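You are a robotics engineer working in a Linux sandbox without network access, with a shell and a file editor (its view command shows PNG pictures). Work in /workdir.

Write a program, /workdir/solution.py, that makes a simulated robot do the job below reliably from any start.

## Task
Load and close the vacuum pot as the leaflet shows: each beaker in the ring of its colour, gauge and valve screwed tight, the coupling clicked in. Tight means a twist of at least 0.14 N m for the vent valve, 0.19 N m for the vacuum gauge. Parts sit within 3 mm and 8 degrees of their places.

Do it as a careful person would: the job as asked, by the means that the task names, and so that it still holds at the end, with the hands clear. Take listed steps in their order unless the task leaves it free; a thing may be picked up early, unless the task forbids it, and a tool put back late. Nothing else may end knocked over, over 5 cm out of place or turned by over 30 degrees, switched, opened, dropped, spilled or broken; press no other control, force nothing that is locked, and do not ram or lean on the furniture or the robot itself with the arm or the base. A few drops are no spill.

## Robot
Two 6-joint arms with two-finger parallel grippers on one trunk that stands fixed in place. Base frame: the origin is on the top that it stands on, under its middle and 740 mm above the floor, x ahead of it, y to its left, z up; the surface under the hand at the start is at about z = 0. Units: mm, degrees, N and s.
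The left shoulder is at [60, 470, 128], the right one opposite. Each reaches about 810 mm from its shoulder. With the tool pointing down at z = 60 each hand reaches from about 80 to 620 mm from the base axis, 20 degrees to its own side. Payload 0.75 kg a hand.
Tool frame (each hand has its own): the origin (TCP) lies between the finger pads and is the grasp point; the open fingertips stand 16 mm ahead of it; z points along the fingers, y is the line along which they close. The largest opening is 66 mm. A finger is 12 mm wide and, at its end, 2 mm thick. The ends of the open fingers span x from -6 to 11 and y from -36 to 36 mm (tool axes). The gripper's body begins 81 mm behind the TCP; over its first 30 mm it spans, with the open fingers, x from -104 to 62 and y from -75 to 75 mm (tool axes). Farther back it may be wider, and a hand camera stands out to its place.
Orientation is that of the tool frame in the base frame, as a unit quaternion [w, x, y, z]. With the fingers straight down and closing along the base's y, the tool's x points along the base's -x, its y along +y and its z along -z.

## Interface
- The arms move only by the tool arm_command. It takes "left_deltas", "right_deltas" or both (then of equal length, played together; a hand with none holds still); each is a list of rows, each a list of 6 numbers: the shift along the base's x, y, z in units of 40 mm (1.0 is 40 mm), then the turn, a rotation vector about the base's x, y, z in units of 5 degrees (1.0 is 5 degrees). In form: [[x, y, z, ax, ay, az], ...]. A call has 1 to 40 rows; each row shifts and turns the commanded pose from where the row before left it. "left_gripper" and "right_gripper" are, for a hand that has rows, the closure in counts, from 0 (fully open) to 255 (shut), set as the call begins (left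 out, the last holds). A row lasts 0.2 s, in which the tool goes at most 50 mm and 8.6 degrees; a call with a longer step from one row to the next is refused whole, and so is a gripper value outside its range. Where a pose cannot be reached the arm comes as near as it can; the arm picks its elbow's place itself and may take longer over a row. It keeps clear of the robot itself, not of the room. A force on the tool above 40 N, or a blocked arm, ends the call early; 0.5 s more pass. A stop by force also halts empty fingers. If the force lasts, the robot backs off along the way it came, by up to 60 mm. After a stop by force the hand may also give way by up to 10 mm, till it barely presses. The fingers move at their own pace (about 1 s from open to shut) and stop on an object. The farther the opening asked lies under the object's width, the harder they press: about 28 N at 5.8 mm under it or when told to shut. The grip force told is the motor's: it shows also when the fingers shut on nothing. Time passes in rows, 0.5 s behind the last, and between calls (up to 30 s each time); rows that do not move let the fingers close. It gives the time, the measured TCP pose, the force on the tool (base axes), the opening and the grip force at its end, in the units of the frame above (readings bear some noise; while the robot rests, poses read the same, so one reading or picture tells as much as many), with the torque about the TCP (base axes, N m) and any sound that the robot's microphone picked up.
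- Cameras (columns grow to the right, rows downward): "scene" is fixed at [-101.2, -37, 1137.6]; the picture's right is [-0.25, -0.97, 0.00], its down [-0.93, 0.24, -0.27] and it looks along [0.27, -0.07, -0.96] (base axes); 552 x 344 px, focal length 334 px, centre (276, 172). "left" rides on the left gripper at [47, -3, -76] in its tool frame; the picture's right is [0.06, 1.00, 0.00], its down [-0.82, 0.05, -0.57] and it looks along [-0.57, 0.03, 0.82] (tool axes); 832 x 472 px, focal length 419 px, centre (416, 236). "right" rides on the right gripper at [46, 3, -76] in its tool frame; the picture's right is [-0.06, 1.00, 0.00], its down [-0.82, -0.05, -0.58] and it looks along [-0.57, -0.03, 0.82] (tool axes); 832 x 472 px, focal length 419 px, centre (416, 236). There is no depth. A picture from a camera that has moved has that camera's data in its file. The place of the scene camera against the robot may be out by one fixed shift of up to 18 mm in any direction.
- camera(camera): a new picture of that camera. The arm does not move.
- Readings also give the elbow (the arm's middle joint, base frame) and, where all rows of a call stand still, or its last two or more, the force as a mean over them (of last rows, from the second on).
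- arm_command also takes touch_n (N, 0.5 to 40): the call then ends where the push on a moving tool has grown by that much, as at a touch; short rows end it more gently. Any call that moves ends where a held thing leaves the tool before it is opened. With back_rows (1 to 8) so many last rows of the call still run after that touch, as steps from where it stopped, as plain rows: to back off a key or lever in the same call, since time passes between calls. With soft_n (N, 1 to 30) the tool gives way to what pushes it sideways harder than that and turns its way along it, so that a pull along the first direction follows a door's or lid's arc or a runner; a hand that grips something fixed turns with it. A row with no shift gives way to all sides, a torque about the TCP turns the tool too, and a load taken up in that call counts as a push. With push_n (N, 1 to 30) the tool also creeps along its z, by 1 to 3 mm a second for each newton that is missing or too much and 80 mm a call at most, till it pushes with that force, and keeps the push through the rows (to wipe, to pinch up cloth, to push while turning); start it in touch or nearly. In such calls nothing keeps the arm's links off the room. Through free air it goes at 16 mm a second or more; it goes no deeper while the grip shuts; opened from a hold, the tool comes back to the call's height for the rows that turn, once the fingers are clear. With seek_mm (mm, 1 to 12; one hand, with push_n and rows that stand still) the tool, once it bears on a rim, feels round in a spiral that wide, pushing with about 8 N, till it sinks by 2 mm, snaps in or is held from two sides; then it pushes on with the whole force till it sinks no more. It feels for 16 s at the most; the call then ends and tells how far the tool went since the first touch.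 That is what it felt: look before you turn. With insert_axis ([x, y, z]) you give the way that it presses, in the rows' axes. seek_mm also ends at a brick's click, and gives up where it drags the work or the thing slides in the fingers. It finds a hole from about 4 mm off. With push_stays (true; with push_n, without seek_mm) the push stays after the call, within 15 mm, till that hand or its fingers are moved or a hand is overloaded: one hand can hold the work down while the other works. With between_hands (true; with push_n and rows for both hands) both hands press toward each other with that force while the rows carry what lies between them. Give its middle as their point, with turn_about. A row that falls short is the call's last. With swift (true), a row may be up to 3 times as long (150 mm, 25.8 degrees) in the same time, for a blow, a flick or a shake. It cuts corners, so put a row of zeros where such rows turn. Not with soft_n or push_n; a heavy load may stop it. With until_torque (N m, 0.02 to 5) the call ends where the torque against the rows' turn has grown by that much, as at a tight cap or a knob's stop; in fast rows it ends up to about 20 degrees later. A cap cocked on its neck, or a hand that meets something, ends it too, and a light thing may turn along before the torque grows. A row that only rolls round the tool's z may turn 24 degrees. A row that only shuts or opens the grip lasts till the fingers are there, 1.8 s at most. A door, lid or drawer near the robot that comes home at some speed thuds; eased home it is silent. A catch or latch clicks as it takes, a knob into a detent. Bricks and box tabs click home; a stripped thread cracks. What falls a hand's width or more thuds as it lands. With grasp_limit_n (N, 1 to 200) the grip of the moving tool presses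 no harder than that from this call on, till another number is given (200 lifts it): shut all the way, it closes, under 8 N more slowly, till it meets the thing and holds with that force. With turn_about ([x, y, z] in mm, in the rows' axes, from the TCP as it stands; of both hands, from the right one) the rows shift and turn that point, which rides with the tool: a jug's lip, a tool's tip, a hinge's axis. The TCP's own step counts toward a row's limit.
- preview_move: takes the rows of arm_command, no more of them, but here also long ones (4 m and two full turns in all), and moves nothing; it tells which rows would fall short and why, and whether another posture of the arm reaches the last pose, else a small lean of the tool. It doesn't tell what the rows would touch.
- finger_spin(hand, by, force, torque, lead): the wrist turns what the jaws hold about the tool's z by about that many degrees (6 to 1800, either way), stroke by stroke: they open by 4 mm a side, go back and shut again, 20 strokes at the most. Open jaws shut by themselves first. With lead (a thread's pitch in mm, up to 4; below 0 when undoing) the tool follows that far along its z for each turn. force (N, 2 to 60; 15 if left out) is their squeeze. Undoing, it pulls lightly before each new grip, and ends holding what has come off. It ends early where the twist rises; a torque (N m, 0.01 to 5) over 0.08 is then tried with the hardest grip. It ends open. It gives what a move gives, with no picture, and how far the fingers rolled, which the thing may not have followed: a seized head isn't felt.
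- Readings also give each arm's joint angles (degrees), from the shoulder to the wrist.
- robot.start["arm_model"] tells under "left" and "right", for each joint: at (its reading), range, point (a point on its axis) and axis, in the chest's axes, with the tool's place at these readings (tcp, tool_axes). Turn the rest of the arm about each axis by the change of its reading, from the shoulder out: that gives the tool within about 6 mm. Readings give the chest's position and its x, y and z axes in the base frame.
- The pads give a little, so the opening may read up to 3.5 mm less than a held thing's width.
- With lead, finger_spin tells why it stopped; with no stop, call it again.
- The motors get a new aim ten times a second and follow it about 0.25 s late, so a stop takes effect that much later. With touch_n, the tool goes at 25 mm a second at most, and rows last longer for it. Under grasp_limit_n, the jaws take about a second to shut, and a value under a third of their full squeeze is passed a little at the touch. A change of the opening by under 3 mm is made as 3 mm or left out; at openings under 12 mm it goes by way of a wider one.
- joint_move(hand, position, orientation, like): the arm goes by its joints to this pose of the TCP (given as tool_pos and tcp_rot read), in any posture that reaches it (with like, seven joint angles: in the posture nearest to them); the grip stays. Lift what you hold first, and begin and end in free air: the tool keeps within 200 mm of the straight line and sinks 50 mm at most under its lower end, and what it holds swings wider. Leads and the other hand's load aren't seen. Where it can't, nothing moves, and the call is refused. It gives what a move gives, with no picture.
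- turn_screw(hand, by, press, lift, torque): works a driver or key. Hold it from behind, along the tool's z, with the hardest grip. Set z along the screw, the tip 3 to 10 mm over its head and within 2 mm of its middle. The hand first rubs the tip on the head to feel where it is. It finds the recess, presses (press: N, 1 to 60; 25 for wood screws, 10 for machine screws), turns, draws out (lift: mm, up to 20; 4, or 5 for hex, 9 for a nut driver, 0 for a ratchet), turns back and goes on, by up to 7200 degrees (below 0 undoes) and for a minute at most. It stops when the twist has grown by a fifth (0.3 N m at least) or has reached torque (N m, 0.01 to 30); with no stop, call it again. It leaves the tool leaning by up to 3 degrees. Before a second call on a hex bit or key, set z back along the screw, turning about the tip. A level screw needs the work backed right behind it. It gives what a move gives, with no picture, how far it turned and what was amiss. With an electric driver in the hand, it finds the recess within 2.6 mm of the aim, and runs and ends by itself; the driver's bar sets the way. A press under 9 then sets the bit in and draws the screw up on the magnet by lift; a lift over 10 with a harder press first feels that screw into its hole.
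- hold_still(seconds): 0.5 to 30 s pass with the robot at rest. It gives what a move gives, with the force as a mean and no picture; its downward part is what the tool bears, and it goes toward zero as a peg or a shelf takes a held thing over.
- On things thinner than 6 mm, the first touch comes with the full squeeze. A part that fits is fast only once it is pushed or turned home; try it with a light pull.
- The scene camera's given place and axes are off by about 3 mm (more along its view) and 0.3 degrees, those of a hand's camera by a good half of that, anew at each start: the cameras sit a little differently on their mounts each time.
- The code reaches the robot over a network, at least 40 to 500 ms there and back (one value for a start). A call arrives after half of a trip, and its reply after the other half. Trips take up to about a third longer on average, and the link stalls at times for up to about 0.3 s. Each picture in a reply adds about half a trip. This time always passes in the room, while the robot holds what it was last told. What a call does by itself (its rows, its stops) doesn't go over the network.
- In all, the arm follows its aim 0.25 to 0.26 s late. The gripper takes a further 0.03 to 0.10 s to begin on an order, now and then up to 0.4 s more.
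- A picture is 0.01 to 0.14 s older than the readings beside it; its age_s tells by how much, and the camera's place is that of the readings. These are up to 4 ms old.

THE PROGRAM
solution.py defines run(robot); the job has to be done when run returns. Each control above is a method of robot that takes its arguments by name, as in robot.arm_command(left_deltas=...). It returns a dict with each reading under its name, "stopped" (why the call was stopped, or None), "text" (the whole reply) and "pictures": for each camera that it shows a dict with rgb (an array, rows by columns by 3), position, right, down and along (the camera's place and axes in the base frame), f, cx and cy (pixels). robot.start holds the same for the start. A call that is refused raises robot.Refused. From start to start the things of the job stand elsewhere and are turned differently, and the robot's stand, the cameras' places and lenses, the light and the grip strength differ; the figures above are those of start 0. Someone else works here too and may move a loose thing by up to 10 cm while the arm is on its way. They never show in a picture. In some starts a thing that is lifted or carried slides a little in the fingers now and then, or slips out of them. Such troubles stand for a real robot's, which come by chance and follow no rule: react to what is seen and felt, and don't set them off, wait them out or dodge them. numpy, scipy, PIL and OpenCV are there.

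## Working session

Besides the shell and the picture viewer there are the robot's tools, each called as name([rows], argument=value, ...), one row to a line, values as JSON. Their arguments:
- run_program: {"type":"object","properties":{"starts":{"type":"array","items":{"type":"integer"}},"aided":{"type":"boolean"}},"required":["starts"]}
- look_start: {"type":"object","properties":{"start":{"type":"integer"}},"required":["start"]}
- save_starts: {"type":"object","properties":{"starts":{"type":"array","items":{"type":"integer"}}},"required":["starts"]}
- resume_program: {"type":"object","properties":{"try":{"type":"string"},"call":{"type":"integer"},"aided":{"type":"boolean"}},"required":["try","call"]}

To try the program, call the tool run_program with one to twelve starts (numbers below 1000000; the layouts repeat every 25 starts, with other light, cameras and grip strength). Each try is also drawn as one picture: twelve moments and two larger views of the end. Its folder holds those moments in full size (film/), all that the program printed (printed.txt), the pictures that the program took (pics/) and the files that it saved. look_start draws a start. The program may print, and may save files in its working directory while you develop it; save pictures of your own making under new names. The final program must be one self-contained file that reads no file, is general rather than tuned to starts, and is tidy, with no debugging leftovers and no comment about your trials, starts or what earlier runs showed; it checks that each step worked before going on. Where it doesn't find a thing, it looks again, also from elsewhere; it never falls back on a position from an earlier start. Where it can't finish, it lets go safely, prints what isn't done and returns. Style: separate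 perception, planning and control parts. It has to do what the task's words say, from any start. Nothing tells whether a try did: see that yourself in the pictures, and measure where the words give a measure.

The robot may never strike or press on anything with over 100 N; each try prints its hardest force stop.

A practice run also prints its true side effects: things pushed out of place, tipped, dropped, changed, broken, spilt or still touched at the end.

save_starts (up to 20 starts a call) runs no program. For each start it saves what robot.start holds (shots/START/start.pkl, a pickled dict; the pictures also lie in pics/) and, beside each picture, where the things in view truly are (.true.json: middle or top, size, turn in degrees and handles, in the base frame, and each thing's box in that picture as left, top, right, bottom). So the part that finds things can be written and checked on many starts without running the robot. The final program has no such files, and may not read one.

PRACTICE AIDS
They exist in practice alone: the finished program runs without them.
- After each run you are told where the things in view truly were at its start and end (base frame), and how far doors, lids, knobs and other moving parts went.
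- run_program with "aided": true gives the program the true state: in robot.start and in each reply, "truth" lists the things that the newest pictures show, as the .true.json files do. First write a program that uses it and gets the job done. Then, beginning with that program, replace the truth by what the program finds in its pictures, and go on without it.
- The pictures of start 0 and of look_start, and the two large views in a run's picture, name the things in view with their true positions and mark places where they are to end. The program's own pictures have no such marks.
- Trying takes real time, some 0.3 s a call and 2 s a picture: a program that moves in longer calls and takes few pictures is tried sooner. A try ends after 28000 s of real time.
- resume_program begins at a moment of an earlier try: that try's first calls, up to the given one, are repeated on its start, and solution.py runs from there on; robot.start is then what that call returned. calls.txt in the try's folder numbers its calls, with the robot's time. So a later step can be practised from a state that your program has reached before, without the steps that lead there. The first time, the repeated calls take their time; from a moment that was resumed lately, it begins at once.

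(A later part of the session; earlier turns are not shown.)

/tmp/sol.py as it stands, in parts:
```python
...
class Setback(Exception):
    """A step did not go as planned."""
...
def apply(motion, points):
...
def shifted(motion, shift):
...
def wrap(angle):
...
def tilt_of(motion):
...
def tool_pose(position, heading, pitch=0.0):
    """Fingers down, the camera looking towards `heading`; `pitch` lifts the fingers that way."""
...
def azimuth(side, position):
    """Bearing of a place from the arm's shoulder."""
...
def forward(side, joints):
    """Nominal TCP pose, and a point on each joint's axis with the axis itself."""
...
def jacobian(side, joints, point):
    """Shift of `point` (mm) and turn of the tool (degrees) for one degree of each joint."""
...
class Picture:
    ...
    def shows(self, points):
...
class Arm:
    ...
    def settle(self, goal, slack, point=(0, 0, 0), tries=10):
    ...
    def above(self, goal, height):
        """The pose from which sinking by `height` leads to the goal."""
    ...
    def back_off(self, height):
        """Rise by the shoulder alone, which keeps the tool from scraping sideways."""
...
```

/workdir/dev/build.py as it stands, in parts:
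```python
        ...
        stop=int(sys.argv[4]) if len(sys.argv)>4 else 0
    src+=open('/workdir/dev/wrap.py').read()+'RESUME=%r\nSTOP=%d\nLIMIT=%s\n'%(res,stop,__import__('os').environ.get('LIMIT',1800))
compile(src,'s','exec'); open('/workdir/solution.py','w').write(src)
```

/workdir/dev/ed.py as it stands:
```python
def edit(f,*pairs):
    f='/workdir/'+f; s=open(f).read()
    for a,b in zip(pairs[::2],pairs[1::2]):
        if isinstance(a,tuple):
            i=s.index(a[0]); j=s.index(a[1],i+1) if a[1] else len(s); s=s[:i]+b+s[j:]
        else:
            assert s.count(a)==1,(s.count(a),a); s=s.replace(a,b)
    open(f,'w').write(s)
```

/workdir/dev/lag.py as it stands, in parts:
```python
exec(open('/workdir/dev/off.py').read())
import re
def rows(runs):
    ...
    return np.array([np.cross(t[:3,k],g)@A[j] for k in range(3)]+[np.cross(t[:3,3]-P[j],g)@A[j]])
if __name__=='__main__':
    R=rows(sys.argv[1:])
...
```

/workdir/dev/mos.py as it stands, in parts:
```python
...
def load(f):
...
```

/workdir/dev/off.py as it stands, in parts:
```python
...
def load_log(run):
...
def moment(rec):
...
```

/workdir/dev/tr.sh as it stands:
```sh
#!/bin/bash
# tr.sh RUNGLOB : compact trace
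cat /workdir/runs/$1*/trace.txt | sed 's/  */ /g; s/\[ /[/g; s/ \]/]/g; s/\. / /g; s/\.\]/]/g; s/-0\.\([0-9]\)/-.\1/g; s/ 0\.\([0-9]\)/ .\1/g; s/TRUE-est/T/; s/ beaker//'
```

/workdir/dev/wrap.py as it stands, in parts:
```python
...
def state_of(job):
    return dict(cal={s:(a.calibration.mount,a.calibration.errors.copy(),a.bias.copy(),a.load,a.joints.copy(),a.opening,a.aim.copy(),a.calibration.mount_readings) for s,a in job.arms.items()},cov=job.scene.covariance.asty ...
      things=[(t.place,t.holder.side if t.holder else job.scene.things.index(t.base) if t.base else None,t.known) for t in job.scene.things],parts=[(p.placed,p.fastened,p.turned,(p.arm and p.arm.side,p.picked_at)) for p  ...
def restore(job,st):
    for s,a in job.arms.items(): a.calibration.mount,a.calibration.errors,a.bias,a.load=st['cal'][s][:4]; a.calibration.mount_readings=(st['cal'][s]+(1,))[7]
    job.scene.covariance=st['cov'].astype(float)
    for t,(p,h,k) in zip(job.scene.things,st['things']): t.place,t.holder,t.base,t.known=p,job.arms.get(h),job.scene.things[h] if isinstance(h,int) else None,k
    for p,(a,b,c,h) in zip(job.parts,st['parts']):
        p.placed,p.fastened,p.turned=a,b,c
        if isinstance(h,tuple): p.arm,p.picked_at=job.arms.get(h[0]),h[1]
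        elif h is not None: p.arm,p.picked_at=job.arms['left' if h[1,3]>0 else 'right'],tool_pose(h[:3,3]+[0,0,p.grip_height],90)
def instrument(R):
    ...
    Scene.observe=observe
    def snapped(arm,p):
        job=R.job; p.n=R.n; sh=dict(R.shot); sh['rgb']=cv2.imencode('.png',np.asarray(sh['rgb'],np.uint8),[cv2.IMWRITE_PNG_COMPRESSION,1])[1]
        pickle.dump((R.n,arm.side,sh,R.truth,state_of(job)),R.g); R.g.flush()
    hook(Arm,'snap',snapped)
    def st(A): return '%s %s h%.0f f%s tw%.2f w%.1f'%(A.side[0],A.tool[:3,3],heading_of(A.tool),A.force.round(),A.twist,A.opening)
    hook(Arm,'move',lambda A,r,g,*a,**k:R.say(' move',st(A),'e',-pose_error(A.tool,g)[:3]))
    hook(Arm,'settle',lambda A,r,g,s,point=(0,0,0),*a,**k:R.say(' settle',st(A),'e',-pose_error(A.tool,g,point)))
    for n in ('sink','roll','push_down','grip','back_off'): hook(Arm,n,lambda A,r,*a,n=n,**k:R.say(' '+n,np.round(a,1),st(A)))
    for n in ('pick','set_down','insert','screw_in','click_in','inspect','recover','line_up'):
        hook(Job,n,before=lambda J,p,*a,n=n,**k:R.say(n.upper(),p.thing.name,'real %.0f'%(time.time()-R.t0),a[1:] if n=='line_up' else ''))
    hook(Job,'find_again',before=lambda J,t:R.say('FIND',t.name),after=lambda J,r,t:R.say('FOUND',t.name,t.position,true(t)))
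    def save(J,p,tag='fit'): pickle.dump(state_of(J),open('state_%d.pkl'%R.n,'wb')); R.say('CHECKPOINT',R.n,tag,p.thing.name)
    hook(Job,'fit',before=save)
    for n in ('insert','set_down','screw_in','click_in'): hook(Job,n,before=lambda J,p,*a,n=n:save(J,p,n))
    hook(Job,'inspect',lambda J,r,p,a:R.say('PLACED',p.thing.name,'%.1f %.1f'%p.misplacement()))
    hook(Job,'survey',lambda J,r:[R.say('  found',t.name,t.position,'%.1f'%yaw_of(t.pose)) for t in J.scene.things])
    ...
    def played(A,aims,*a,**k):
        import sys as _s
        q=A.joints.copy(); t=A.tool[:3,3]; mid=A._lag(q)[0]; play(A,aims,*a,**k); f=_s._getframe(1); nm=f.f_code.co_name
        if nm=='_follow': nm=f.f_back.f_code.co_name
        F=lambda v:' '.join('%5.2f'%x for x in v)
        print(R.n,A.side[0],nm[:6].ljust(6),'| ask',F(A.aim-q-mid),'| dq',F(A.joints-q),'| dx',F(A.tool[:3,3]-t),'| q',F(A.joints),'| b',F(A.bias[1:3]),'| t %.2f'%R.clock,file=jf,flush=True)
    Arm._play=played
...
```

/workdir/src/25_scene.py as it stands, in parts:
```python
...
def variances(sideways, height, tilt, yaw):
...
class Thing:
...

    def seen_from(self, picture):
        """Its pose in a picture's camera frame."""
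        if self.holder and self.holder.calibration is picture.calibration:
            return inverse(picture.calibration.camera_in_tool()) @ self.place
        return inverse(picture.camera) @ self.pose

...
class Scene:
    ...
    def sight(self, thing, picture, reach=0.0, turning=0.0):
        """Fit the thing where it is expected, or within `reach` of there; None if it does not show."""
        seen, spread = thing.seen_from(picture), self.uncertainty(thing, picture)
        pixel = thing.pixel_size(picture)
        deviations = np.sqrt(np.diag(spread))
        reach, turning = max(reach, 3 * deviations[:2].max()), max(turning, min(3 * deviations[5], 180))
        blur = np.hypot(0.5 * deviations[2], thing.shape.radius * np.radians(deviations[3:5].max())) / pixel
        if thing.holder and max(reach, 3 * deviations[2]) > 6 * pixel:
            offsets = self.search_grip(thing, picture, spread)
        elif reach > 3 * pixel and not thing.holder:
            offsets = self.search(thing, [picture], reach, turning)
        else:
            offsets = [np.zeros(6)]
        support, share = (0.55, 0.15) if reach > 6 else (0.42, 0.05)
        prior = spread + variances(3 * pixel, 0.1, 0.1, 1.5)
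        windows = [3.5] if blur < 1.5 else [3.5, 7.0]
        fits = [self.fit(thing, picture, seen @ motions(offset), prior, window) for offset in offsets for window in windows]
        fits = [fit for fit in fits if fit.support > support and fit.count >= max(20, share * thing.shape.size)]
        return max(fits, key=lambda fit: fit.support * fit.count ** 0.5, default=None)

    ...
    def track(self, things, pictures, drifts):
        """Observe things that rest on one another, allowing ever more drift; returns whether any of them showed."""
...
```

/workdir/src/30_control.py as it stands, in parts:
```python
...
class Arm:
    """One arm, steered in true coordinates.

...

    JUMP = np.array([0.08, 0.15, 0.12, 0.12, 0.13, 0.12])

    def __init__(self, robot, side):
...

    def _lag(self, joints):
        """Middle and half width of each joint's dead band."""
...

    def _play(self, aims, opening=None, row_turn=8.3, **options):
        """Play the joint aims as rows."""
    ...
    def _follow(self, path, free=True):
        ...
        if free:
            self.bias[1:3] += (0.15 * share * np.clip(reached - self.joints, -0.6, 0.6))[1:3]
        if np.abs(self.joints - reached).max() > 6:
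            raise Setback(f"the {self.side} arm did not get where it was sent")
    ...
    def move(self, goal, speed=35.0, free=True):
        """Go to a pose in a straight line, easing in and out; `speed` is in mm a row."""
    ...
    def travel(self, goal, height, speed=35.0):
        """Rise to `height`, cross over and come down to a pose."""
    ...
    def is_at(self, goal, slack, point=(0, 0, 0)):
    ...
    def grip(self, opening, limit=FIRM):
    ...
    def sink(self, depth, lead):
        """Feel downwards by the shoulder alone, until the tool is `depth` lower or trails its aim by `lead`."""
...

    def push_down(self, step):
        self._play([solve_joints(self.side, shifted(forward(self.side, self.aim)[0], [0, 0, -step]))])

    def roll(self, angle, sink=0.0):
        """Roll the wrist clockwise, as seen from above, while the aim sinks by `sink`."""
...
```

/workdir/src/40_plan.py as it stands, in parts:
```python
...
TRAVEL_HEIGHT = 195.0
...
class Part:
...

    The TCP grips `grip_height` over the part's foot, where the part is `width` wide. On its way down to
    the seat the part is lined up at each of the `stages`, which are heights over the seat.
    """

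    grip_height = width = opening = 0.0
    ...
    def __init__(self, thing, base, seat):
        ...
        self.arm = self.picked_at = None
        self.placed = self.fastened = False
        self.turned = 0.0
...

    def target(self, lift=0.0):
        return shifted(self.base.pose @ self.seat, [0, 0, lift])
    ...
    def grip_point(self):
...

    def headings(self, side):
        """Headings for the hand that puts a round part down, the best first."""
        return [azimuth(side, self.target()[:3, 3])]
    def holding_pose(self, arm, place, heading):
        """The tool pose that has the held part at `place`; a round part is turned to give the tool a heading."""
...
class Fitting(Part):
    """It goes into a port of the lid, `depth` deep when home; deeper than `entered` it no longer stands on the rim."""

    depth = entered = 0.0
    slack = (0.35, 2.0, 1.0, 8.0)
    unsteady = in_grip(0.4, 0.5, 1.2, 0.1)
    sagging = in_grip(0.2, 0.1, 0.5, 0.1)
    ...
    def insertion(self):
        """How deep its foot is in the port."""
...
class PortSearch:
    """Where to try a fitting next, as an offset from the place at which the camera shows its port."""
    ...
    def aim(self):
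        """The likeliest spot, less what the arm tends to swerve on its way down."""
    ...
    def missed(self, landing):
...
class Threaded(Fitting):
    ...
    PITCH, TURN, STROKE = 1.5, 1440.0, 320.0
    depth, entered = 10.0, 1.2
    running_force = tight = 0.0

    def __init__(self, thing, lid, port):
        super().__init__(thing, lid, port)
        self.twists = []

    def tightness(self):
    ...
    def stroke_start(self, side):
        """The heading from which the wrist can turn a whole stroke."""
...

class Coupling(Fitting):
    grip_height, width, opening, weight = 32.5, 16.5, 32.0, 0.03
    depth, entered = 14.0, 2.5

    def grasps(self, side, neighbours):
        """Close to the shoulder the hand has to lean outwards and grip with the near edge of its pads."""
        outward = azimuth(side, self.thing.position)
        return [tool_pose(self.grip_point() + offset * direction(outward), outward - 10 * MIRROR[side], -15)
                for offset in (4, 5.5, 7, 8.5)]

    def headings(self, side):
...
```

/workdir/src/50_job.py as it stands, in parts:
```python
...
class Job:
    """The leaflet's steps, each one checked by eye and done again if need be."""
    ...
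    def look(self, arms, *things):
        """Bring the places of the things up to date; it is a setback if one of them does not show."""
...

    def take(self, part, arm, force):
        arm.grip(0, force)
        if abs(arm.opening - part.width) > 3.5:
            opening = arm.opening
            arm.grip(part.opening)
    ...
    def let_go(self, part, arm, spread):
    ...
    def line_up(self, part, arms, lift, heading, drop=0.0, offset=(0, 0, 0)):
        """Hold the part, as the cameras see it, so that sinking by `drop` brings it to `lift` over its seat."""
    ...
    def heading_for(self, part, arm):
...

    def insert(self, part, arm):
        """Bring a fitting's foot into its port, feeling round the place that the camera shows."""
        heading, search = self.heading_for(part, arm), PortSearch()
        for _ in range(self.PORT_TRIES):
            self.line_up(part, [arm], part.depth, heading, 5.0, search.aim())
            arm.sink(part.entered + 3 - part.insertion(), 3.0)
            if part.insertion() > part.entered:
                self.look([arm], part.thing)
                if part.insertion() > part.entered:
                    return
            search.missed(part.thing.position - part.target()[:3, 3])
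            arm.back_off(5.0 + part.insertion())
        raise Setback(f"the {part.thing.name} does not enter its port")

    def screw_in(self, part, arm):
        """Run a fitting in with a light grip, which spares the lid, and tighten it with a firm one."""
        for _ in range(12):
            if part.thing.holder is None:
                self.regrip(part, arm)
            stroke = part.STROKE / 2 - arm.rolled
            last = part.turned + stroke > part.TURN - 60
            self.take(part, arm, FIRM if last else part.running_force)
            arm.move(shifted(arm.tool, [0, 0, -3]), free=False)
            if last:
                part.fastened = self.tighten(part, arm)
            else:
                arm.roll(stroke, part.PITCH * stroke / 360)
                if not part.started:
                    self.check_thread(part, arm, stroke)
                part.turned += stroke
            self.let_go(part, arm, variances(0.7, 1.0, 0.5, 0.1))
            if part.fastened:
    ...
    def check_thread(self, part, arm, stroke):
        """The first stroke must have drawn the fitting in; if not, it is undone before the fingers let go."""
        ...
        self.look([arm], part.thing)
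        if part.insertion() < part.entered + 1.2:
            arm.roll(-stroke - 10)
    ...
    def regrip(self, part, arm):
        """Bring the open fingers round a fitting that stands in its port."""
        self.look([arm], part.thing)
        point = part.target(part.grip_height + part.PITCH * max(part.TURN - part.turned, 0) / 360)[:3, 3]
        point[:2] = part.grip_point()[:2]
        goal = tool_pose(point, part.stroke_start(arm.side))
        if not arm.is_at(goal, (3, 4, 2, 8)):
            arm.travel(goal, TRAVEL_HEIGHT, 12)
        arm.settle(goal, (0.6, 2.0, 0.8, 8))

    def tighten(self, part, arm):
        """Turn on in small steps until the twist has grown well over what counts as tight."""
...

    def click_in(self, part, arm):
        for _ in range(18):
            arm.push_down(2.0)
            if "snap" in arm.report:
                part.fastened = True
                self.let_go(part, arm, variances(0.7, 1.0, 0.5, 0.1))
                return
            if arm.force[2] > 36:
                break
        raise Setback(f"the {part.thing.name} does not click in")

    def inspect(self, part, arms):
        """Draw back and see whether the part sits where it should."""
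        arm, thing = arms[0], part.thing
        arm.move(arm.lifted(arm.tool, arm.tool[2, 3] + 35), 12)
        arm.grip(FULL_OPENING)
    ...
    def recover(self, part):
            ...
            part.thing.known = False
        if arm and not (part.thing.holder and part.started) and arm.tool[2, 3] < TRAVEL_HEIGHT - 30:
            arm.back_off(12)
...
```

```bash
cd /workdir; export OMP_NUM_THREADS=1 OPENBLAS_NUM_THREADS=1; cat > /tmp/e.py <<'E'
import sys; sys.path.insert(0,'/workdir/dev')
from ed import edit
edit('src/25_scene.py',
'''    def seen_from(self, picture):
        """Its pose in a picture's camera frame."""
        if self.holder and self.holder.calibration is picture.calibration:
''','''    def rides_with(self, picture):
        """Whether it is held by the hand whose camera took the picture."""
        return self.holder is not None and self.holder.calibration is picture.calibration

    def seen_from(self, picture):
        """Its pose in a picture's camera frame."""
        if self.rides_with(picture):
''',
'''        support, share = (0.55, 0.15) if reach > 6 else (0.42, 0.05)
''','''        support, share = (0.55, 0.15) if reach > 6 else (0.42, 0.05)
        if thing.rides_with(picture):
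            support = 0.6 if reach > 6 else 0.67
''')
edit('src/30_control.py',
('    def _lag(self, joints):','    def _play('),
'''    def _lag(self, joints, push=0.0):
        """Middle and half width of each joint's dead band, while the tool presses down with `push`."""
        tool, points, axes = forward(self.side, joints)
        masses = ((1, 0.79, 0.25 * points[1] + 0.75 * points[2]), (2, 0.74, 0.37 * points[2] + 0.63 * points[3]),
                  (5, 0.8, apply(tool, [15, 0, -115])), (5, self.load - push / 9.81, tool[:3, 3]))
        torques = sum((np.arange(6) <= link) * (np.cross(centre - points, [0, 0, -9.81e-3 * mass]) * axes).sum(axis=1)
                      for link, mass, centre in masses)
        return self.bias - self.GIVE * torques, np.array([0.16, 0.55 + 0.055 * abs(torques[1]), 0.42, 0.18, 0.22, 0.18])

''',
'''    JUMP = np.array([0.08, 0.15, 0.12, 0.12, 0.13, 0.12])
''','''    GIVE = np.array([0.0, 0.185, 0.1, 1.2, 1.2, 0.0])
    JUMP = np.array([0.08, 0.15, 0.12, 0.12, 0.13, 0.12])
''',
'''            self.bias[1:3] += (0.15 * share * np.clip(reached - self.joints, -0.6, 0.6))[1:3]
''','''            self.bias[1:5] += (0.15 * share * np.clip(reached - self.joints, -0.6, 0.6))[1:5]
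''',
('    def push_down(self, step):','    def roll('),
'''    def press(self, force):
        """Press straight down from where the tool stands."""
        way = np.linalg.solve(jacobian(self.side, self.joints, self.tool[:3, 3]), [0, 0, -1, 0, 0, 0])
        middle, half = self._lag(self.joints, force)
        self.drive = np.clip(way / 0.03, -1, 1) * [0, 1, 1, 0, 0, 0]
        self._play([self.joints + middle + self.drive * half] * 2)

''')
edit('src/40_plan.py',
('        self.placed = self.fastened = False','    def target('),
'''        self.engaged = self.fastened = self.placed = False

''',
'''    The TCP grips `grip_height` over the part's foot, where the part is `width` wide. On its way down to
    the seat the part is lined up at each of the `stages`, which are heights over the seat.
''','''    The TCP grips `grip_height` over the part's foot, where the part is `width` wide. On its way down to
    the seat the part is lined up at each of the `stages`, which are heights over the seat. A fitting is
    `engaged` once it stays in its port by itself, and `fastened` once it is tight or has clicked.
''',
'''    """It goes into a port of the lid, `depth` deep when home; deeper than `entered` it no longer stands on the rim."""

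    depth = entered = 0.0
''','''    """It goes into a port of the lid: `depth` deep when home, and `free_depth` deep without turning or pushing.

    Deeper than `entered` it no longer stands on the port's rim.
    """

    depth = free_depth = entered = 0.0
''',
'''    depth, entered = 10.0, 1.2
''','''    depth, free_depth, entered = 10.0, 4.2, 1.2
''',
'''        self.twists = []
''','''        self.turned, self.twists = 0.0, []
''',
'''    def headings(self, side):
        """Looking across''','''    def regrip_pose(self, side):
        point = self.target(self.grip_height + self.PITCH * max(self.TURN - self.turned, 0) / 360)[:3, 3]
        return tool_pose([*self.grip_point()[:2], point[2]], self.stroke_start(side))

    def headings(self, side):
        """Looking across''',
'''class Coupling(Fitting):
    grip_height, width, opening, weight = 32.5, 16.5, 32.0, 0.03
    depth, entered = 14.0, 2.5
''','''class Coupling(Fitting):
    """It is carried by its sleeve, and pushed home by fingertips that close on its barb and bear on the sleeve."""

    BARB_HEIGHT, BARB_WIDTH = 52.0, 8.5
    grip_height, width, opening, weight = 32.5, 16.5, 32.0, 0.03
    depth, free_depth, entered = 14.0, 8.5, 4.5

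    def regrip_pose(self, side):
        return tool_pose(apply(self.thing.pose, [0, 0, self.BARB_HEIGHT]), azimuth(side, self.thing.position))
''')
edit('src/50_job.py',
'''    def take(self, part, arm, force):
        arm.grip(0, force)
        if abs(arm.opening - part.width) > 3.5:
''','''    def take(self, part, arm, force, width=None):
        arm.grip(0, force)
        if abs(arm.opening - (width or part.width)) > 3.5:
''',
'arm.sink(part.entered + 3 - part.insertion(), 3.0)','arm.sink(part.free_depth - part.insertion(), 3.0)',
'''            arm.move(shifted(arm.tool, [0, 0, -3]), free=False)
''','''            arm.press(4.0)
''',
'''                if not part.started:
                    self.check_thread(part, arm, stroke)
                part.turned += stroke
''','''                if not part.engaged:
                    self.check_thread(part, arm, stroke)
                part.engaged, part.turned = True, part.turned + stroke
''',
('        point = part.target(part.grip_height + part.PITCH','        if not arm.is_at(goal, (3, 4, 2, 8)):'),
'''        goal = part.regrip_pose(arm.side)
''',
'''        if not arm.is_at(goal, (3, 4, 2, 8)):
            arm.travel(goal, TRAVEL_HEIGHT, 12)
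''','''        if not arm.is_at(goal, (3, 4, 2, 8)):
            arm.travel(goal, TRAVEL_HEIGHT, 12)
            self.look([arm], part.thing)
            goal = part.regrip_pose(arm.side)
''',
('    def click_in(self, part, arm):','    def inspect('),
'''    def click_in(self, part, arm):
        """Push the coupling ever harder until its click is heard."""
        if part.thing.holder:
            part.engaged = True
            self.let_go(part, arm, variances(0.7, 1.0, 0.5, 0.1))
        self.regrip(part, arm)
        self.take(part, arm, 10.0, part.BARB_WIDTH)
        for force in (6, 10, 14, 17, 20, 23, 26, 29, 32):
            arm.press(force)
            part.fastened = "snap" in arm.report
            if part.fastened:
                break
        self.let_go(part, arm, variances(0.7, 2.0, 0.5, 0.1))

''',
'        if not part.started:\n            if part.thing.holder is None','        if not part.engaged:\n            if part.thing.holder is None',
'not (part.thing.holder and part.started)','not (part.thing.holder and part.engaged)',
'            if not part.started:\n                above','            if not part.engaged:\n                above')
edit('dev/wrap.py',
"parts=[(p.placed,p.fastened,p.turned,(p.arm and p.arm.side,p.picked_at)) for p in job.parts])","parts=[(p.placed,p.fastened,getattr(p,'turned',0) or 1e-6*p.engaged,(p.arm and p.arm.side,p.picked_at)) for p in job.parts])",
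"p.placed,p.fastened,p.turned=a,b,c","p.placed,p.fastened,p.turned,p.engaged=a,b,c,c>0",
"'push_down'","'press'",
"'| b',F(A.bias[1:3]),'| t %.2f'%R.clock,","'| b',F(A.bias[1:5]),'| t %.2f'%R.clock,'| lag',F(A.aim-A.joints),'| load %.2f'%A.load,")
E
python /tmp/e.py; grep -n "started" src/*.py; cat > /tmp/t.py <<'E'
exec(open('/workdir/dev/off.py').read())
L=load_log('038')
for n in (999,1024,1030,1036,1042):
    S,T,p=moment(L[n]); t=T['coupling']; t0=time.time()
    ok=S.track([t],[p],Job.HELD_DRIFTS); c=[x for x in S.truth if x['name']=='hose coupling'][0]
    si=S.sight(t,p)
    print(n,ok,si and si.support,np.array(c['centre'])-apply(t.pose,[0,0,26]),tilt_of(t.pose),c['tilt'],'%.1f s'%(time.time()-t0))
E
python /tmp/t.py
```

```text
999 True 0.7936507936507936 [-9.67 -2.69 -0.48] 0.29283806450386 0 1.1 s
1024 True 0.7407407407407407 [-10.    -6.52  -0.25] 10.137717928016682 5 1.6 s
1030 True 0.6785714285714286 [-10.52  -6.03   2.08] 9.663174419630975 5 1.3 s
1036 True None [-8.79 -5.83  2.06] 9.368677132532556 5 1.4 s
1042 True 0.6707317073170732 [-10.64  -5.88  -0.59] 9.665630736469671 5 1.3 s
```

```bash
cd /workdir; sed -i 's/BARB_HEIGHT, BARB_WIDTH = 52.0, 8.5/BARB_HEIGHT, BARB_WIDTH = 53.5, 8.5/' src/40_plan.py; LIMIT=220 python dev/build.py dev 038 919
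```

```text
(no output)
```

resume_program(try="runs/038_start113", call=919, aided=true)

```text
start 113: the program ran to its end; ended at 1378 s after 221 calls; force stops 0; side effects: vp coupling is still touched; picture: runs/039_start113/film.png
truly, at the start (base frame, mm): vacuum pot middle [202.0, -32.0, 37.0], turned -88.0 degrees; beaker carrier middle [70.0, 166.0, 37.0], turned -88.0 degrees; red resin beaker middle [236.0, -311.0, 34.0], turned -90.0 degrees; red resin beaker middle [236.0, -239.0, 34.0], turned -90.0 degrees; grey resin beaker middle [164.0, -239.0, 34.0], turned -90.0 degrees; white resin beaker middle [164.0, -311.0, 34.0], turned -90.0 degrees; sealing ring middle [200.0, -275.0, 14.0], turned -90.0 degrees; acrylic lid middle [203.0, 289.0, 30.0], turned -88.0 degrees; vacuum gauge middle [35.0, -265.0, 36.0], turned -90.0 degrees; vent valve middle [35.0, -190.0, 36.0], turned -90.0 degrees; hose coupling middle [35.0, -340.0, 37.0], turned -90.0 degrees; vacuum pot leaflet middle [439.0, -7.0, 133.0], turned -87.0 degrees; vacuum lid board middle [145.0, 237.0, 4.0], turned -88.0 degrees; beaker board middle [150.0, -275.0, 13.0], turned -90.0 degrees
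truly, at the end (base frame, mm): vacuum pot middle [202.0, -32.0, 37.0], turned -88.0 degrees; beaker carrier middle [202.0, -34.0, 37.0], turned -88.0 degrees; red resin beaker middle [173.0, -65.0, 38.0], turned -84.0 degrees; red resin beaker middle [231.0, -1.0, 38.0], turned -101.0 degrees; grey resin beaker middle [234.0, -63.0, 38.0], turned -17.0 degrees; white resin beaker middle [170.0, -5.0, 38.0], turned -7.0 degrees; sealing ring middle [202.0, -32.0, 75.0], turned -86.0 degrees; acrylic lid middle [202.0, -31.0, 90.0], turned -87.0 degrees; vacuum gauge middle [202.0, -31.0, 123.0], turned 5.0 degrees; vent valve middle [199.0, 29.0, 123.0], turned -6.0 degrees; hose coupling middle [205.0, -91.0, 143.0], turned -99.0 degrees; beaker board middle [150.0, -275.0, 13.0], turned -90.0 degrees; vacuum pot leaflet middle [439.0, -7.0, 133.0], turned -87.0 degrees; vacuum lid board middle [145.0, 237.0, 4.0], turned -88.0 degrees
ide + "_deltas": rows[first:first + 40]}, **options)
  File "solution.py", line 867, in _order
    reply = control(**arguments)
  File "solution.py", line 1727, in f
    if s.n-s.n0>LIMIT: raise SystemError('call limit')
                       ^^^^^^^^^^^^^^^^^^^^^^^^^^^^^^^
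SystemError: call limit
```

```bash
cd /workdir; dev/tr.sh 039 | grep -v "obs lid\|obs pot" | cut -c1-150 | head -90
```

```text
921 1160 CHECKPOINT 921 fit hose coupling
921 1160 CHECKPOINT 921 insert hose coupling
921 1160 INSERT hose coupling real 1 
921 1160 LINE_UP hose coupling real 1 (14.0, 77.95981758422636, 5.0, array([0., 0., 0]))
922 1162 move r [43.7 -334.4 199.3] h87 f[-1 1 -9] tw0.01 w16.5 e [-.5 -.6 .5]
923 1166 move r [214.7 -84.5 200.9] h78 f[-6 -16 -7] tw-.01 w16.2 e [0.5 -.3 2.1]
925 1167 obs hose coupling H r #925 sup .76 n62 s3 [214.7 -88.3 169.3] tilt .3 T [-9.6 -2.8 -.3] y0 t0 z169
926 1172 move r [214.2 -85.4 152.5] h78 f[0 2 5] tw0.04 w16.2 e [-.9 -.6 2.9]
928 1172 obs hose coupling H r #928 sup .77 n62 s-0 [213.7 -88.5 120] tilt .5 T [-9.6 -3.2 -0] y0 t1 z120
944 1189 settle r [214.9 -84.4 148.8] h78 f[-2 -5 1] tw0.00 w16.2 e [-.1 -.1 -.8 -.4 .2 .3]
946 1190 obs hose coupling H r #946 sup .82 n62 s0 [214.8 -88 116.4] tilt .3 T [-9.7 -2.9 .1] y0 t1 z116
956 1201 sink [12.7 3] r [215 -84.2 141.7] h78 f[3 3 6] tw-.03 w16.2
958 1202 back_off [7.8] r [214.3 -84.1 149.4] h78 f[4 11 -1] tw-.01 w16.2
958 1202 LINE_UP hose coupling real 57 (14.0, 77.95981758422636, 5.0, array([0.1, .7, 0]))
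960 1203 obs hose coupling H r #960 sup .78 n63 s-0 [213.2 -87.5 117.1] tilt .2 T [-9.1 -2.5 -.1] y0 t1 z117
976 1220 settle r [215 -83.5 149.4] h78 f[-1 -2 3] tw-.02 w16.2 e [0.4 -.1 -.1 -.5 .1 .4]
978 1221 obs hose coupling H r #978 sup .78 n63 s-0 [214.7 -87 116.8] tilt .3 T [-9.6 -2.9 .2] y0 t1 z117
987 1231 sink [13.2 3] r [214.8 -82.6 144.4] h78 f[-2 -8 4] tw0.04 w16.2
991 1234 back_off [5] r [214 -83.5 151.2] h78 f[4 9 -2] tw-.01 w16.2
991 1234 LINE_UP hose coupling real 101 (14.0, 77.95981758422636, 5.0, array([0.9, -0 , 0]))
993 1235 obs hose coupling H r #993 sup .82 n62 s-1 [213.2 -86.6 119] tilt .2 T [-9.1 -2.4 0] y0 t1 z119
1008 1250 settle r [216 -83.8 150.2] h78 f[-2 -5 -0] tw-.01 w16.5 e [0 .3 .9 -.9 .3 .1]
1010 1251 obs hose coupling H r #1010 sup .86 n63 s2 [215 -87.8 118.7] tilt .3 T [-8.9 -2.3 -.7] y0 t0 z118
1022 1264 sink [15.2 3] r [215.3 -83.6 140.6] h78 f[-1 -2 7] tw-.07 w16.5
1025 1267 back_off [8.5] r [214.3 -84.2 148.9] h78 f[4 9 -2] tw-.01 w16.5
1025 1267 LINE_UP hose coupling real 150 (14.0, 77.95981758422636, 5.0, array([-.9, 0 , 0]))
1027 1268 obs hose coupling H r #1027 sup .79 n66 s-0 [213.8 -88 117.9] tilt .7 T [-9.8 -2.3 .1] y0 t0 z118
1036 1278 sink [14.4 3] r [213.1 -83.3 144.2] h78 f[-4 -14 0] tw0.01 w16.5
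1039 1280 back_off [4.9] r [211.6 -83.8 147.9] h78 f[1 1 -6] tw0.06 w16.5
1039 1280 LINE_UP hose coupling real 173 (14.0, 77.95981758422636, 5.0, array([-.3, .3, 0]))
1040 1282 move r [214.3 -83.5 148.9] h78 f[5 17 2] tw0.02 w16.5 e [-.5 .8 -.3]
1042 1282 obs hose coupling H r #1042 sup .78 n65 s1 [213.5 -87.1 116.7] tilt .4 T [-9.4 -2.8 .3] y0 t1 z117
1058 1299 settle r [214 -83.9 149.6] h78 f[1 4 -4] tw-.01 w16.5 e [-.1 -.2 .4 -.9 -.3 .3]
1060 1300 obs hose coupling H r #1060 sup .77 n64 s-0 [213.4 -87.1 117.4] tilt .7 T [-9.1 -3 -.4] y0 t1 z117
1069 1310 sink [13.9 3] r [212.9 -82.5 144.3] h78 f[-0 0 10] tw-.02 w16.5
1072 1312 back_off [4.9] r [211.6 -82.9 148] h78 f[-1 -0 -8] tw0.00 w16.5
1072 1312 LINE_UP hose coupling real 227 (14.0, 77.95981758422636, 5.0, array([-.2, -.4, 0]))
1074 1313 obs hose coupling H r #1074 sup .75 n65 s-0 [210.9 -86.9 116.1] tilt 1.0 T [-9.8 -2.6 -.1] y0 t0 z116
1090 1330 settle r [213.5 -82.2 149.8] h78 f[3 7 1] tw0.01 w16.5 e [-1 2 .7 -1.1 .1 -.1]
1092 1330 obs hose coupling H r #1092 sup .78 n65 s1 [212.5 -85.3 117.7] tilt .3 T [-9.4 -2.8 -.7] y0 t0 z117
1108 1347 settle r [213.8 -84.8 149.4] h78 f[-3 -5 1] tw0.01 w16.5 e [-.3 -.9 .6 -1.3 -.2 -.2]
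1110 1348 obs hose coupling H r #1110 sup .69 n65 s-1 [213.2 -88.5 117.3] tilt .7 T [-9 -2.7 -.3] y0 t1 z117
1126 1364 settle r [213.9 -85.5 149.4] h78 f[-0 1 -6] tw0.00 w16.5 e [-.6 -1.4 .6 -1.4 -.8 -.1]
1128 1365 obs hose coupling H r #1128 sup .72 n64 s0 [213.2 -89.3 117.8] tilt 1.2 T [-8.7 -3 -1.3] y0 t1 z117
1134 1372 settle r [214.7 -84.5 148.7] h77 f[-2 -5 -1] tw0.01 w16.5 e [-.1 .2 0 -.7 .7 -1.3]
1136 1373 obs hose coupling H r #1136 sup .72 n64 s0 [212.9 -88.2 116.5] tilt .6 T [-9.1 -2.9 -.5] y0 t1 z116
1140 1378 Traceback (most recent call last):
 File "solution.py", line 1803, in run
 R.job=job; Job=lambda r:job; real_run(R)
 ~~~~~~~~^^^
 File "solution.py", line 1710, in run
 job.run()
 ~~~~~~~^^
 File "solution.py", line 1704, in run
 self.fit(part)
 ~~~~~~~~^^^^^^
 File "solution.py", line 1801, in <lambda>
 fit=job.fit; job.fit=lambda p:None if p.placed or (STOP and job.parts.index(p)>=STOP) else fit(p)
 ~~~^^^
 File "solution.py", line 1756, in new
 r=old(self,*a,**k)
 File "solution.py", line 1673, in fit
 return self.attempt(part)
 ~~~~~~~~~~~~^^^^^^
 File "solution.py", line 1652, in attempt
 self.insert(part, arm)
 ~~~~~~~~~~~^^^^^^^^^^^
 File "solution.py", line 1756, in new
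 r=old(self,*a,**k)
 File "solution.py", line 1756, in new
 r=old(self,*a,**k)
 File "solution.py", line 1545, in insert
 self.line_up(part, [arm], part.depth, heading, 5.0, search.aim())
 ~~~~~~~~~~~~^^^^^^^^^^^^^^^^^^^^^^^^^^^^^^^^^^^^^^^^^^^^^^^^^^^^^
 File "solution.py", line 1756, in new
 r=old(self,*a,**k)
 File "solution.py", line 1511, in line_up
 arm.settle(goal(), part.slack, thing.place[:3, 3], tries=16)
 ~~~~~~~~~~^^^^^^^^^^^^^^^^^^^^^^^^^^^^^^^^^^^^^^^^^^^^^^^^^^
 File "solution.py", line 1756, in new
 r=old(self,*a,**k)
 File "solution.py", line 1019, in settle
 self.nudge(goal, slack, point)
 ~~~~~~~~~~^^^^^^^^^^^^^^^^^^^^
 File "solution.py", line 991, in nudge
 self._follow([self.joints + min(options, key=lambda option: option[0])[1]], free)
 ~~~~~~~~~~~~^^^^^^^^^^^^^^^^^^^^^^^^^^^^^^^^^^^^^^^^^^^^^^^^^^^^^^^^^^^^^^^^^^^^^
 File "solution.py", line 933, in _follow
 self._play(aims)
 ~~~~~~~~~~^^^^^^
```

```bash
cd /workdir; awk '($1>=926 && $1<=957) || ($1>=1075 && $1<=1108)' runs/039*/joints.txt | awk -F'|' '{split($2,a," ");split($3,d," ");split($4,x," ");split($8,l," "); print $1, "ask",a[2],a[3],a[4],a[5],a[6],"dq",d[2],d[3],d[4],d[5],d[6],"dx",x[2],x[3],x[4],$6}' | sed 's/ 0\./  ./g; s/-0\./-./g' | column -t | cut -c1-170
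```

```text
bash: column: command not found
```

```bash
cd /workdir; cat > dev/j.py <<'E'
import sys; sys.argv,A=sys.argv[:1],sys.argv[1:]
exec(open('/workdir/dev/lag.py').read().split("if __name__")[0])
F=lambda v:' '.join(('%5.2f'%x).replace('0.',' .').replace('- .',' -.') if abs(x)>=0.045 else '    .' for x in v)
for r in rows([A[0]]):
    if any(int(a)<=r['n']<=int(b) for a,b in zip(A[1::2],A[2::2])): print(r['n'],r['nm'].ljust(6),F(r['ask'][:5]),'|',F(r['dq'][:5]),'|',F(r['dx']),'|',F(r['b']))
E
python dev/j.py 039 926 957 1075 1108
```

```text
926 move    -.28  1.06  9.94   .51 -1 .57 |  -.11     .  9.34   .39 -9.88 |  -.81  -.70 -49.26 |  -.08  -.08     .  -.14
927 relax      .     .     .     .     . |   .05     .     .     .     . |  -.34   .21  -.06 |  -.06  -.05     .  -.20
929 nudge   -.07  1.13  -.05  -.23  -.40 |     .     .  -.09  -.10  -.16 |   .40   .84     . |  -.06  -.05     .  -.20
930 nudge   -.11  1.54     .  -.27  -.22 |     .   .41     .     .  -.07 |   .18   .32 -3.03 |  -.05  -.05     .  -.21
931 nudge   -.10  1.14     .  -.42  -.16 |     .     .     .  -.24     . |   .89  -.32  -.13 |  -.05  -.05     .  -.21
932 nudge   -.08  1.10     .   .23  -.18 |     .     .     .     .     . |  -.13   .06  -.11 |  -.05  -.05     .  -.21
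933 nudge   -.09  -.27   .05   .21  -.19 |     .     .     .   .13  -.10 |  -.27   .34  -.18 |  -.05  -.05     .  -.21
934 nudge   -.08  -.27     .   .07   .31 |     .     .     .   .16   .14 |  -.86  -.26   .36 |  -.05  -.05     .  -.21
935 nudge   -.10  -.22     .  -.50   .18 |  -.05     .     .  -.43   .19 |  1.54 -1.22   .28 |  -.05  -.05     .  -.21
936 nudge   -.05  -.22     .   .50  -.56 |     .     .  -.06   .35  -.27 |  -.79  1.53  -.18 |  -.05  -.05     .  -.21
937 nudge   -.06   .90   .08   .15  -.28 |     .     .     .   .21  -.11 |  -.35   .33  -.14 |  -.05  -.05     .  -.21
938 nudge      .   .92     .  -.49   .31 |     .     .     .  -.30     . |   .84  -.35  -.25 |  -.05  -.05     .  -.21
939 nudge      .   .91     .  -.19   .52 |     .     .     .     .   .52 |  -.43 -1.71   .45 |  -.05  -.05     .  -.21
940 nudge      .   .90     .   .22  -.66 |     .     .  -.05   .22  -.43 |   .08  1.72  -.28 |  -.05  -.05     .  -.21
941 nudge      .   .89   .06     .   .20 |     .     .     .     .     . |     .  -.08  -.09 |  -.05  -.05     .  -.21
942 nudge      .   .89     .     .   .34 |     .     .     .     .     . |     .     .  -.09 |  -.05  -.05     .  -.21
943 nudge      .   .88     .     .   .48 |     .   .07     .     .   .61 |  -.89 -1.80   .05 |  -.05  -.05     .  -.21
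944 nudge      .   .81   .05     .  -.85 |     .     .  -.05  -.08  -.41 |   .73  1.46  -.41 |  -.05  -.05     .  -.21
945 relax      .     .     .     .     . |     .     .     .     .     . |   .08   .07   .09 |  -.05  -.05     .  -.21
947 sink       .   .93  -.10   .06   .11 |     .     .  -.17   .05   .28 |  -.42  -.11   .72 |  -.05  -.05     .  -.21
948 sink       .  1.07   .07     .  -.17 |     .     .     .     .     . |     .     .  -.15 |  -.05  -.05     .  -.21
949 sink       .  1.21   .10     .  -.21 |     .     .     .   .06  -.16 |   .19   .49  -.35 |  -.05  -.05     .  -.21
950 sink       .  1.36   .10  -.05  -.05 |     .   .41     .     .   .22 |  -.21  -.59 -2.74 |  -.05  -.05     .  -.21
951 sink       .  1.14   .09  -.06  -.28 |     .   .13     .     .     . |     .   .32  -.79 |  -.05  -.05     .  -.21
952 sink       .  1.20   .12  -.08  -.25 |     .     .     .     .     . |     .     .  -.09 |  -.05  -.05     .  -.21
953 sink       .  1.37   .12  -.08  -.24 |     .   .27     .     .     . |  -.09   .10 -1.85 |  -.05  -.05     .  -.21
954 sink       .  1.28   .13  -.07  -.27 |     .   .20     .     .     . |   .09   .11 -1.40 |  -.05  -.05     .  -.21
955 sink       .  1.26   .14  -.05  -.26 |     .   .05     .  -.07     . |   .32   .05  -.15 |  -.05  -.05     .  -.21
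956 sink       .  1.39   .18     .  -.27 |     .     .   .05     .     . |     .  -.06  -.29 |  -.05  -.05     .  -.21
957 relax      .     .     .     .     . |     .     .     .  -.06     . |   .12  -.17  -.18 |  -.05  -.05     .  -.21
1075 nudge   -.62  -.83     .   .05   .05 |  -.30     .  -.05   .05   .34 |  1.54 -1.60   .47 |  -.07     .     .  -.29
1076 nudge   -.32 -1.20     .  -.45  -.68 |  -.06  -.14     .  -.28  -.49 |  1.86  1.02   .60 |  -.08     .     .  -.29
1077 nudge   -.26 -1.06     .  -.17   .34 |     .  -.12     .     .   .14 |  -.09  -.57   .97 |  -.08     .     .  -.28
1078 nudge   -.26   .50     .  -.14   .20 |     .     .     .  -.17   .13 |   .36  -.68   .20 |  -.08     .     .  -.28
1079 nudge   -.27   .51     .   .55   .07 |     .     .     .   .59  -.06 | -1.70   .71  -.31 |  -.08     .     .  -.28
1080 nudge   -.24   .51     .  -.54   .13 |  -.11     .     .  -.11     . |  1.09  -.49  -.10 |  -.08     .     .  -.28
1081 nudge   -.13   .50     .  -.42  -.28 |     .     .     .  -.18     . |   .51  -.11     . |  -.08     .     .  -.28
1082 nudge   -.14   .49     .   .23  -.27 |   .06     .  -.05     .     . |  -.39   .26   .12 |  -.08     .     .  -.28
1083 nudge   -.21   .71     .   .22  -.30 |     .     .     .     .     . |  -.10   .16     . |  -.08     .     .  -.28
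1084 nudge   -.22   .76     .   .22  -.28 |     .     .     .     .  -.05 |     .   .21  -.05 |  -.08     .     .  -.28
1085 nudge   -.23  1.03     .   .20  -.23 |     .   .09     .     .  -.24 |   .38   .70  -.95 |  -.08     .     .  -.28
1086 nudge   -.21   .94     .   .21   .53 |     .     .     .     .   .29 |  -.57  -.90     . |  -.08     .     .  -.28
1087 nudge   -.25  -.51     .   .22   .24 |     .     .  -.09   .20   .50 | -1.02 -1.00   .79 |  -.08     .     .  -.28
1088 nudge   -.24  -.52   .10  -.38  -.87 |     .     .     .  -.31  -.41 |  1.49   .94  -.18 |  -.08     .     .  -.28
1089 nudge   -.24  -.50   .11   .32  -.45 |     .     .     .     .  -.08 |   .11   .22   .08 |  -.08     .     .  -.28
1090 nudge   -.24  -.47   .10   .51  -.37 |     .     .     .   .53  -.31 | -1.40  1.61  -.19 |  -.08     .     .  -.28
1091 relax      .     .     .     .     . |   .13     .     .     .     . |  -.87   .35   .08 |  -.08     .     .  -.28
1093 nudge   -.10  -.93   .84  -.61     . |     .  -.06   .21  -.39     . |   .84 -1.26  -.36 |  -.08     .     .  -.28
1094 nudge   -.12  -.87   .62  -.21   .43 |   .06     .   .35  -.06   .09 |  -.79 -1.58 -1.25 |  -.08     .     .  -.28
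1095 nudge   -.18 -1.06   .26  -.31  -.27 |     .  -.06     .  -.21  -.05 |   .83  -.28   .27 |  -.08     .     .  -.28
1096 nudge   -.16 -1.15   .23  -.09  -.45 |     .     .     .  -.05     . |     .     .   .10 |  -.08     .     .  -.28
1097 nudge   -.18 -1.14   .23     .  -.69 |     .     .  -.06   .06  -.37 |   .16  1.52   .05 |  -.08     .     .  -.29
1098 nudge   -.20 -1.12   .29  -.10   .23 |     .     .     .     .   .21 |     .  -.84   .38 |  -.08     .     .  -.29
1099 nudge   -.18 -1.35   .28  -.08     . |     .  -.07     .     .   .08 |  -.46  -.22   .54 |  -.08     .     .  -.29
1100 nudge   -.22 -1.33   .26  -.10  -.08 |     .     .     .     .     . |     .  -.08   .27 |  -.08     .     .  -.29
1101 nudge   -.21 -1.29   .27  -.10  -.53 |  -.05  -.27     .  -.13  -.32 |  1.06   .60  1.65 |  -.08     .     .  -.29
1102 nudge   -.17   .58   .26   .48   .29 |     .     .     .   .49   .22 | -2.07  -.11   .08 |  -.08     .     .  -.29
1103 nudge   -.19  1.07   .25  -.59   .07 |     .   .17     .  -.31   .13 |   .99  -.76 -1.06 |  -.07     .     .  -.29
1104 nudge   -.18   .90   .24  -.27  -.56 |     .     .     .  -.16  -.31 |   .83   .67  -.54 |  -.07     .     .  -.29
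1105 nudge   -.18   .88   .21   .31  -.25 |     .     .     .     .  -.05 |  -.07   .24  -.27 |  -.07     .     .  -.28
1106 nudge   -.20   .85   .21   .45  -.19 |   .09     .     .   .06     . |  -.68   .54  -.18 |  -.07     .     .  -.28
1107 nudge   -.28   .81   .24   .39   .37 |     .     .   .09   .41   .11 | -1.50  -.24  -.42 |  -.07     .     .  -.28
1108 nudge   -.62   .80   .15     .   .26 |  -.29     .     .     .   .26 |  1.60 -1.44   .39 |  -.07     .     .  -.28
```

```bash
cd /workdir; export OMP_NUM_THREADS=1 OPENBLAS_NUM_THREADS=1; cat > /tmp/t.py <<'E'
exec(open('/workdir/dev/lag.py').read().split("if __name__")[0])
for run in ('039',):
    L=load_log(run); R={r['n']:r for r in rows([run])}
    for n in sorted(L):
        if n-1 in R and n+1 in R:
            q=L[n][4]['cal']['right'][4]
            print(n,R[n-1]['nm'],'cam-before',q-R[n-1]['q'],'after-before',R[n+1]['q']-R[n-1]['q'],R[n+1]['nm'])
E
python /tmp/t.py; python - <<'E'
import pickle
f=open('/workdir/runs/039_start113/log.pk','rb'); r=pickle.load(f); print({k:v for k,v in r[2].items() if k!='rgb'})
E
```

```text
925 relax cam-before [-0.01 -0.04  0.06 -0.08 -0.09 -0.02] after-before [-0.12 -0.05  9.39  0.31 -9.97  0.45] move
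928 relax cam-before [ 0.02 -0.05  0.04 -0.09 -0.05  0.06] after-before [ 0.06 -0.01 -0.05 -0.19 -0.21  0.09] nudge
946 relax cam-before [-0.01 -0.07  0.11 -0.06 -0.11  0.03] after-before [ 0.02 -0.03 -0.06 -0.02  0.17 -0.02] sink
960 relax cam-before [ 0.03 -0.03  0.04 -0.04 -0.11  0.08] after-before [ 0.08 -0.02 -0.07 -0.04  0.05  0.09] nudge
978 relax cam-before [ 0.02 -0.07  0.07 -0.06 -0.08  0.02] after-before [ 0.01  0.11 -0.15  0.02  0.27  0.03] sink
993 relax cam-before [-0.01 -0.06  0.11 -0.06 -0.14 -0.03] after-before [-0.29  0.06  0.01 -0.01  0.14 -0.02] nudge
1010 relax cam-before [-0.01 -0.05  0.06 -0.09 -0.04 -0.02] after-before [ 0.    0.09 -0.15  0.01  0.2   0.02] sink
1027 relax cam-before [-0.03 -0.04  0.03 -0.06 -0.07 -0.04] after-before [ 0.04 -0.05  0.02  0.06  0.22 -0.01] sink
1042 relax cam-before [ 0.04 -0.05  0.07 -0.07 -0.11 -0.02] after-before [ 0.09 -0.03 -0.08 -0.05  0.   -0.02] nudge
1060 relax cam-before [ 0.02 -0.    0.04 -0.05 -0.06 -0.03] after-before [ 0.04  0.13 -0.09  0.03  0.08 -0.01] sink
1074 relax cam-before [-0.    0.    0.   -0.05 -0.02 -0.01] after-before [-0.31  0.01 -0.04  0.    0.32  0.01] nudge
1092 relax cam-before [-0.03  0.05 -0.07 -0.04 -0.04  0.02] after-before [-0.02 -0.01  0.14 -0.43 -0.02  0.06] nudge
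1110 relax cam-before [-0.01 -0.04  0.06 -0.06 -0.11 -0.02] after-before [ 0.02  0.    0.03  0.01 -0.07  0.01] nudge
1128 relax cam-before [ 0.01 -0.08  0.16 -0.02 -0.08  0.02] after-before [ 0.02 -0.02 -0.08  0.   -0.16  0.01] nudge
1136 relax cam-before [ 0.04 -0.02  0.05 -0.04 -0.08 -0.02] after-before [ 0.05 -0.07 -0.02 -0.48 -0.06  0.08] nudge
{'position': array([ 197.9, -111.6,  286.5]), 'right': array([-0.9537,  0.299 , -0.0324]), 'down': array([0.272 , 0.9035, 0.3314]), 'along': array([ 0.1284,  0.3073, -0.9429]), 'f': 418.7, 'cx': 416.0, 'cy': 236.0, 'age_s': 0.041}
```

```bash
cd /workdir; cat > /tmp/e.py <<'E'
import sys; sys.path.insert(0,'/workdir/dev')
from ed import edit
edit('src/50_job.py',
('    def insert(self, part, arm):','    def screw_in('),
'''    def insert(self, part, arm):
        """Bring a fitting's foot into its port, feeling round the place that the camera shows."""
        heading, search = self.heading_for(part, arm), PortSearch()
        for _ in range(self.PORT_TRIES):
            self.line_up(part, [arm], part.depth, heading, 7.0, search.aim())
            arm.sink(-4.0 - part.insertion(), 3.0)
            on_rim = part.holding_pose(arm, shifted(part.target(part.depth), search.aim()), heading)
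            arm.settle(arm.above(on_rim, -part.insertion()), part.last_slack, part.thing.place[:3, 3])
            arm.sink(part.free_depth - part.insertion(), 3.0)
            landing = part.thing.position - part.target()[:3, 3]
            if self.goes_in(part, arm):
                return
            search.missed(landing)
            arm.back_off(7.0 + part.insertion())
        raise Setback(f"the {part.thing.name} does not enter its port")

    def goes_in(self, part, arm):
        """Whether a fitting that has been let down on its port slides in, with a light push if it rubs."""
        if part.insertion() < 1.0:
            return False
        for _ in range(3):
            if part.insertion() < part.free_depth - 1.0:
                arm.press(5.0)
        self.look([arm], part.thing)
        return part.insertion() > part.entered

''',
'part.insertion() < part.entered + 1.2','part.insertion() < part.free_depth - 1.0')
edit('src/40_plan.py',
'''    Deeper than `entered` it no longer stands on the port's rim.
''','''    Deeper than `entered` it is surely past the port's rim.
''',
'depth, free_depth, entered = 10.0, 4.2, 1.2','depth, free_depth, entered = 10.0, 4.0, 2.2',
'''    slack = (0.35, 2.0, 1.0, 8.0)
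''','''    slack, last_slack = (0.8, 2.0, 1.2, 8.0), (0.45, 3.0, 2.2, 12.0)
''')
E
python /tmp/e.py; LIMIT=220 python dev/build.py dev 038 919
```

```text
(no output)
```

resume_program(try="runs/038_start113", call=919, aided=true)

```text
start 113: the program ran to its end; ended at 1404 s after 221 calls; force stops 0; side effects: none; picture: runs/040_start113/film.png
truly, at the start (base frame, mm): vacuum pot middle [202.0, -32.0, 37.0], turned -88.0 degrees; beaker carrier middle [70.0, 166.0, 37.0], turned -88.0 degrees; red resin beaker middle [236.0, -311.0, 34.0], turned -90.0 degrees; red resin beaker middle [236.0, -239.0, 34.0], turned -90.0 degrees; grey resin beaker middle [164.0, -239.0, 34.0], turned -90.0 degrees; white resin beaker middle [164.0, -311.0, 34.0], turned -90.0 degrees; sealing ring middle [200.0, -275.0, 14.0], turned -90.0 degrees; acrylic lid middle [203.0, 289.0, 30.0], turned -88.0 degrees; vacuum gauge middle [35.0, -265.0, 36.0], turned -90.0 degrees; vent valve middle [35.0, -190.0, 36.0], turned -90.0 degrees; hose coupling middle [35.0, -340.0, 37.0], turned -90.0 degrees; vacuum pot leaflet middle [439.0, -7.0, 133.0], turned -87.0 degrees; vacuum lid board middle [145.0, 237.0, 4.0], turned -88.0 degrees; beaker board middle [150.0, -275.0, 13.0], turned -90.0 degrees
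truly, at the end (base frame, mm): vacuum pot middle [202.0, -32.0, 37.0], turned -88.0 degrees; beaker carrier middle [202.0, -34.0, 37.0], turned -88.0 degrees; red resin beaker middle [173.0, -65.0, 38.0], turned -84.0 degrees; red resin beaker middle [231.0, -1.0, 38.0], turned -101.0 degrees; grey resin beaker middle [234.0, -63.0, 38.0], turned -17.0 degrees; white resin beaker middle [170.0, -5.0, 38.0], turned -7.0 degrees; sealing ring middle [202.0, -32.0, 75.0], turned -86.0 degrees; acrylic lid middle [202.0, -31.0, 90.0], turned -87.0 degrees; vacuum gauge middle [202.0, -31.0, 123.0], turned 5.0 degrees; vent valve middle [199.0, 29.0, 123.0], turned -6.0 degrees; hose coupling middle [200.0, -90.0, 135.0], turned -97.0 degrees; vacuum pot leaflet middle [439.0, -7.0, 133.0], turned -87.0 degrees; beaker board middle [150.0, -275.0, 13.0], turned -90.0 degrees; vacuum lid board middle [145.0, 237.0, 4.0], turned -88.0 degrees
Setback: the fingers stopped at 18.1 mm, which is not the hose coupling.
Setback: the fingers stopped at 17.0 mm, which is not the hose coupling.
Setback: the fingers stopped at 15.7 mm, which is not the hose coupling.
Setback: the hose coupling is not where it was.
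ide + "_deltas": rows[first:first + 40]}, **options)
  File "solution.py", line 867, in _order
    reply = control(**arguments)
  File "solution.py", line 1739, in f
    if s.n-s.n0>LIMIT: raise SystemError('call limit')
                       ^^^^^^^^^^^^^^^^^^^^^^^^^^^^^^^
SystemError: call limit
```

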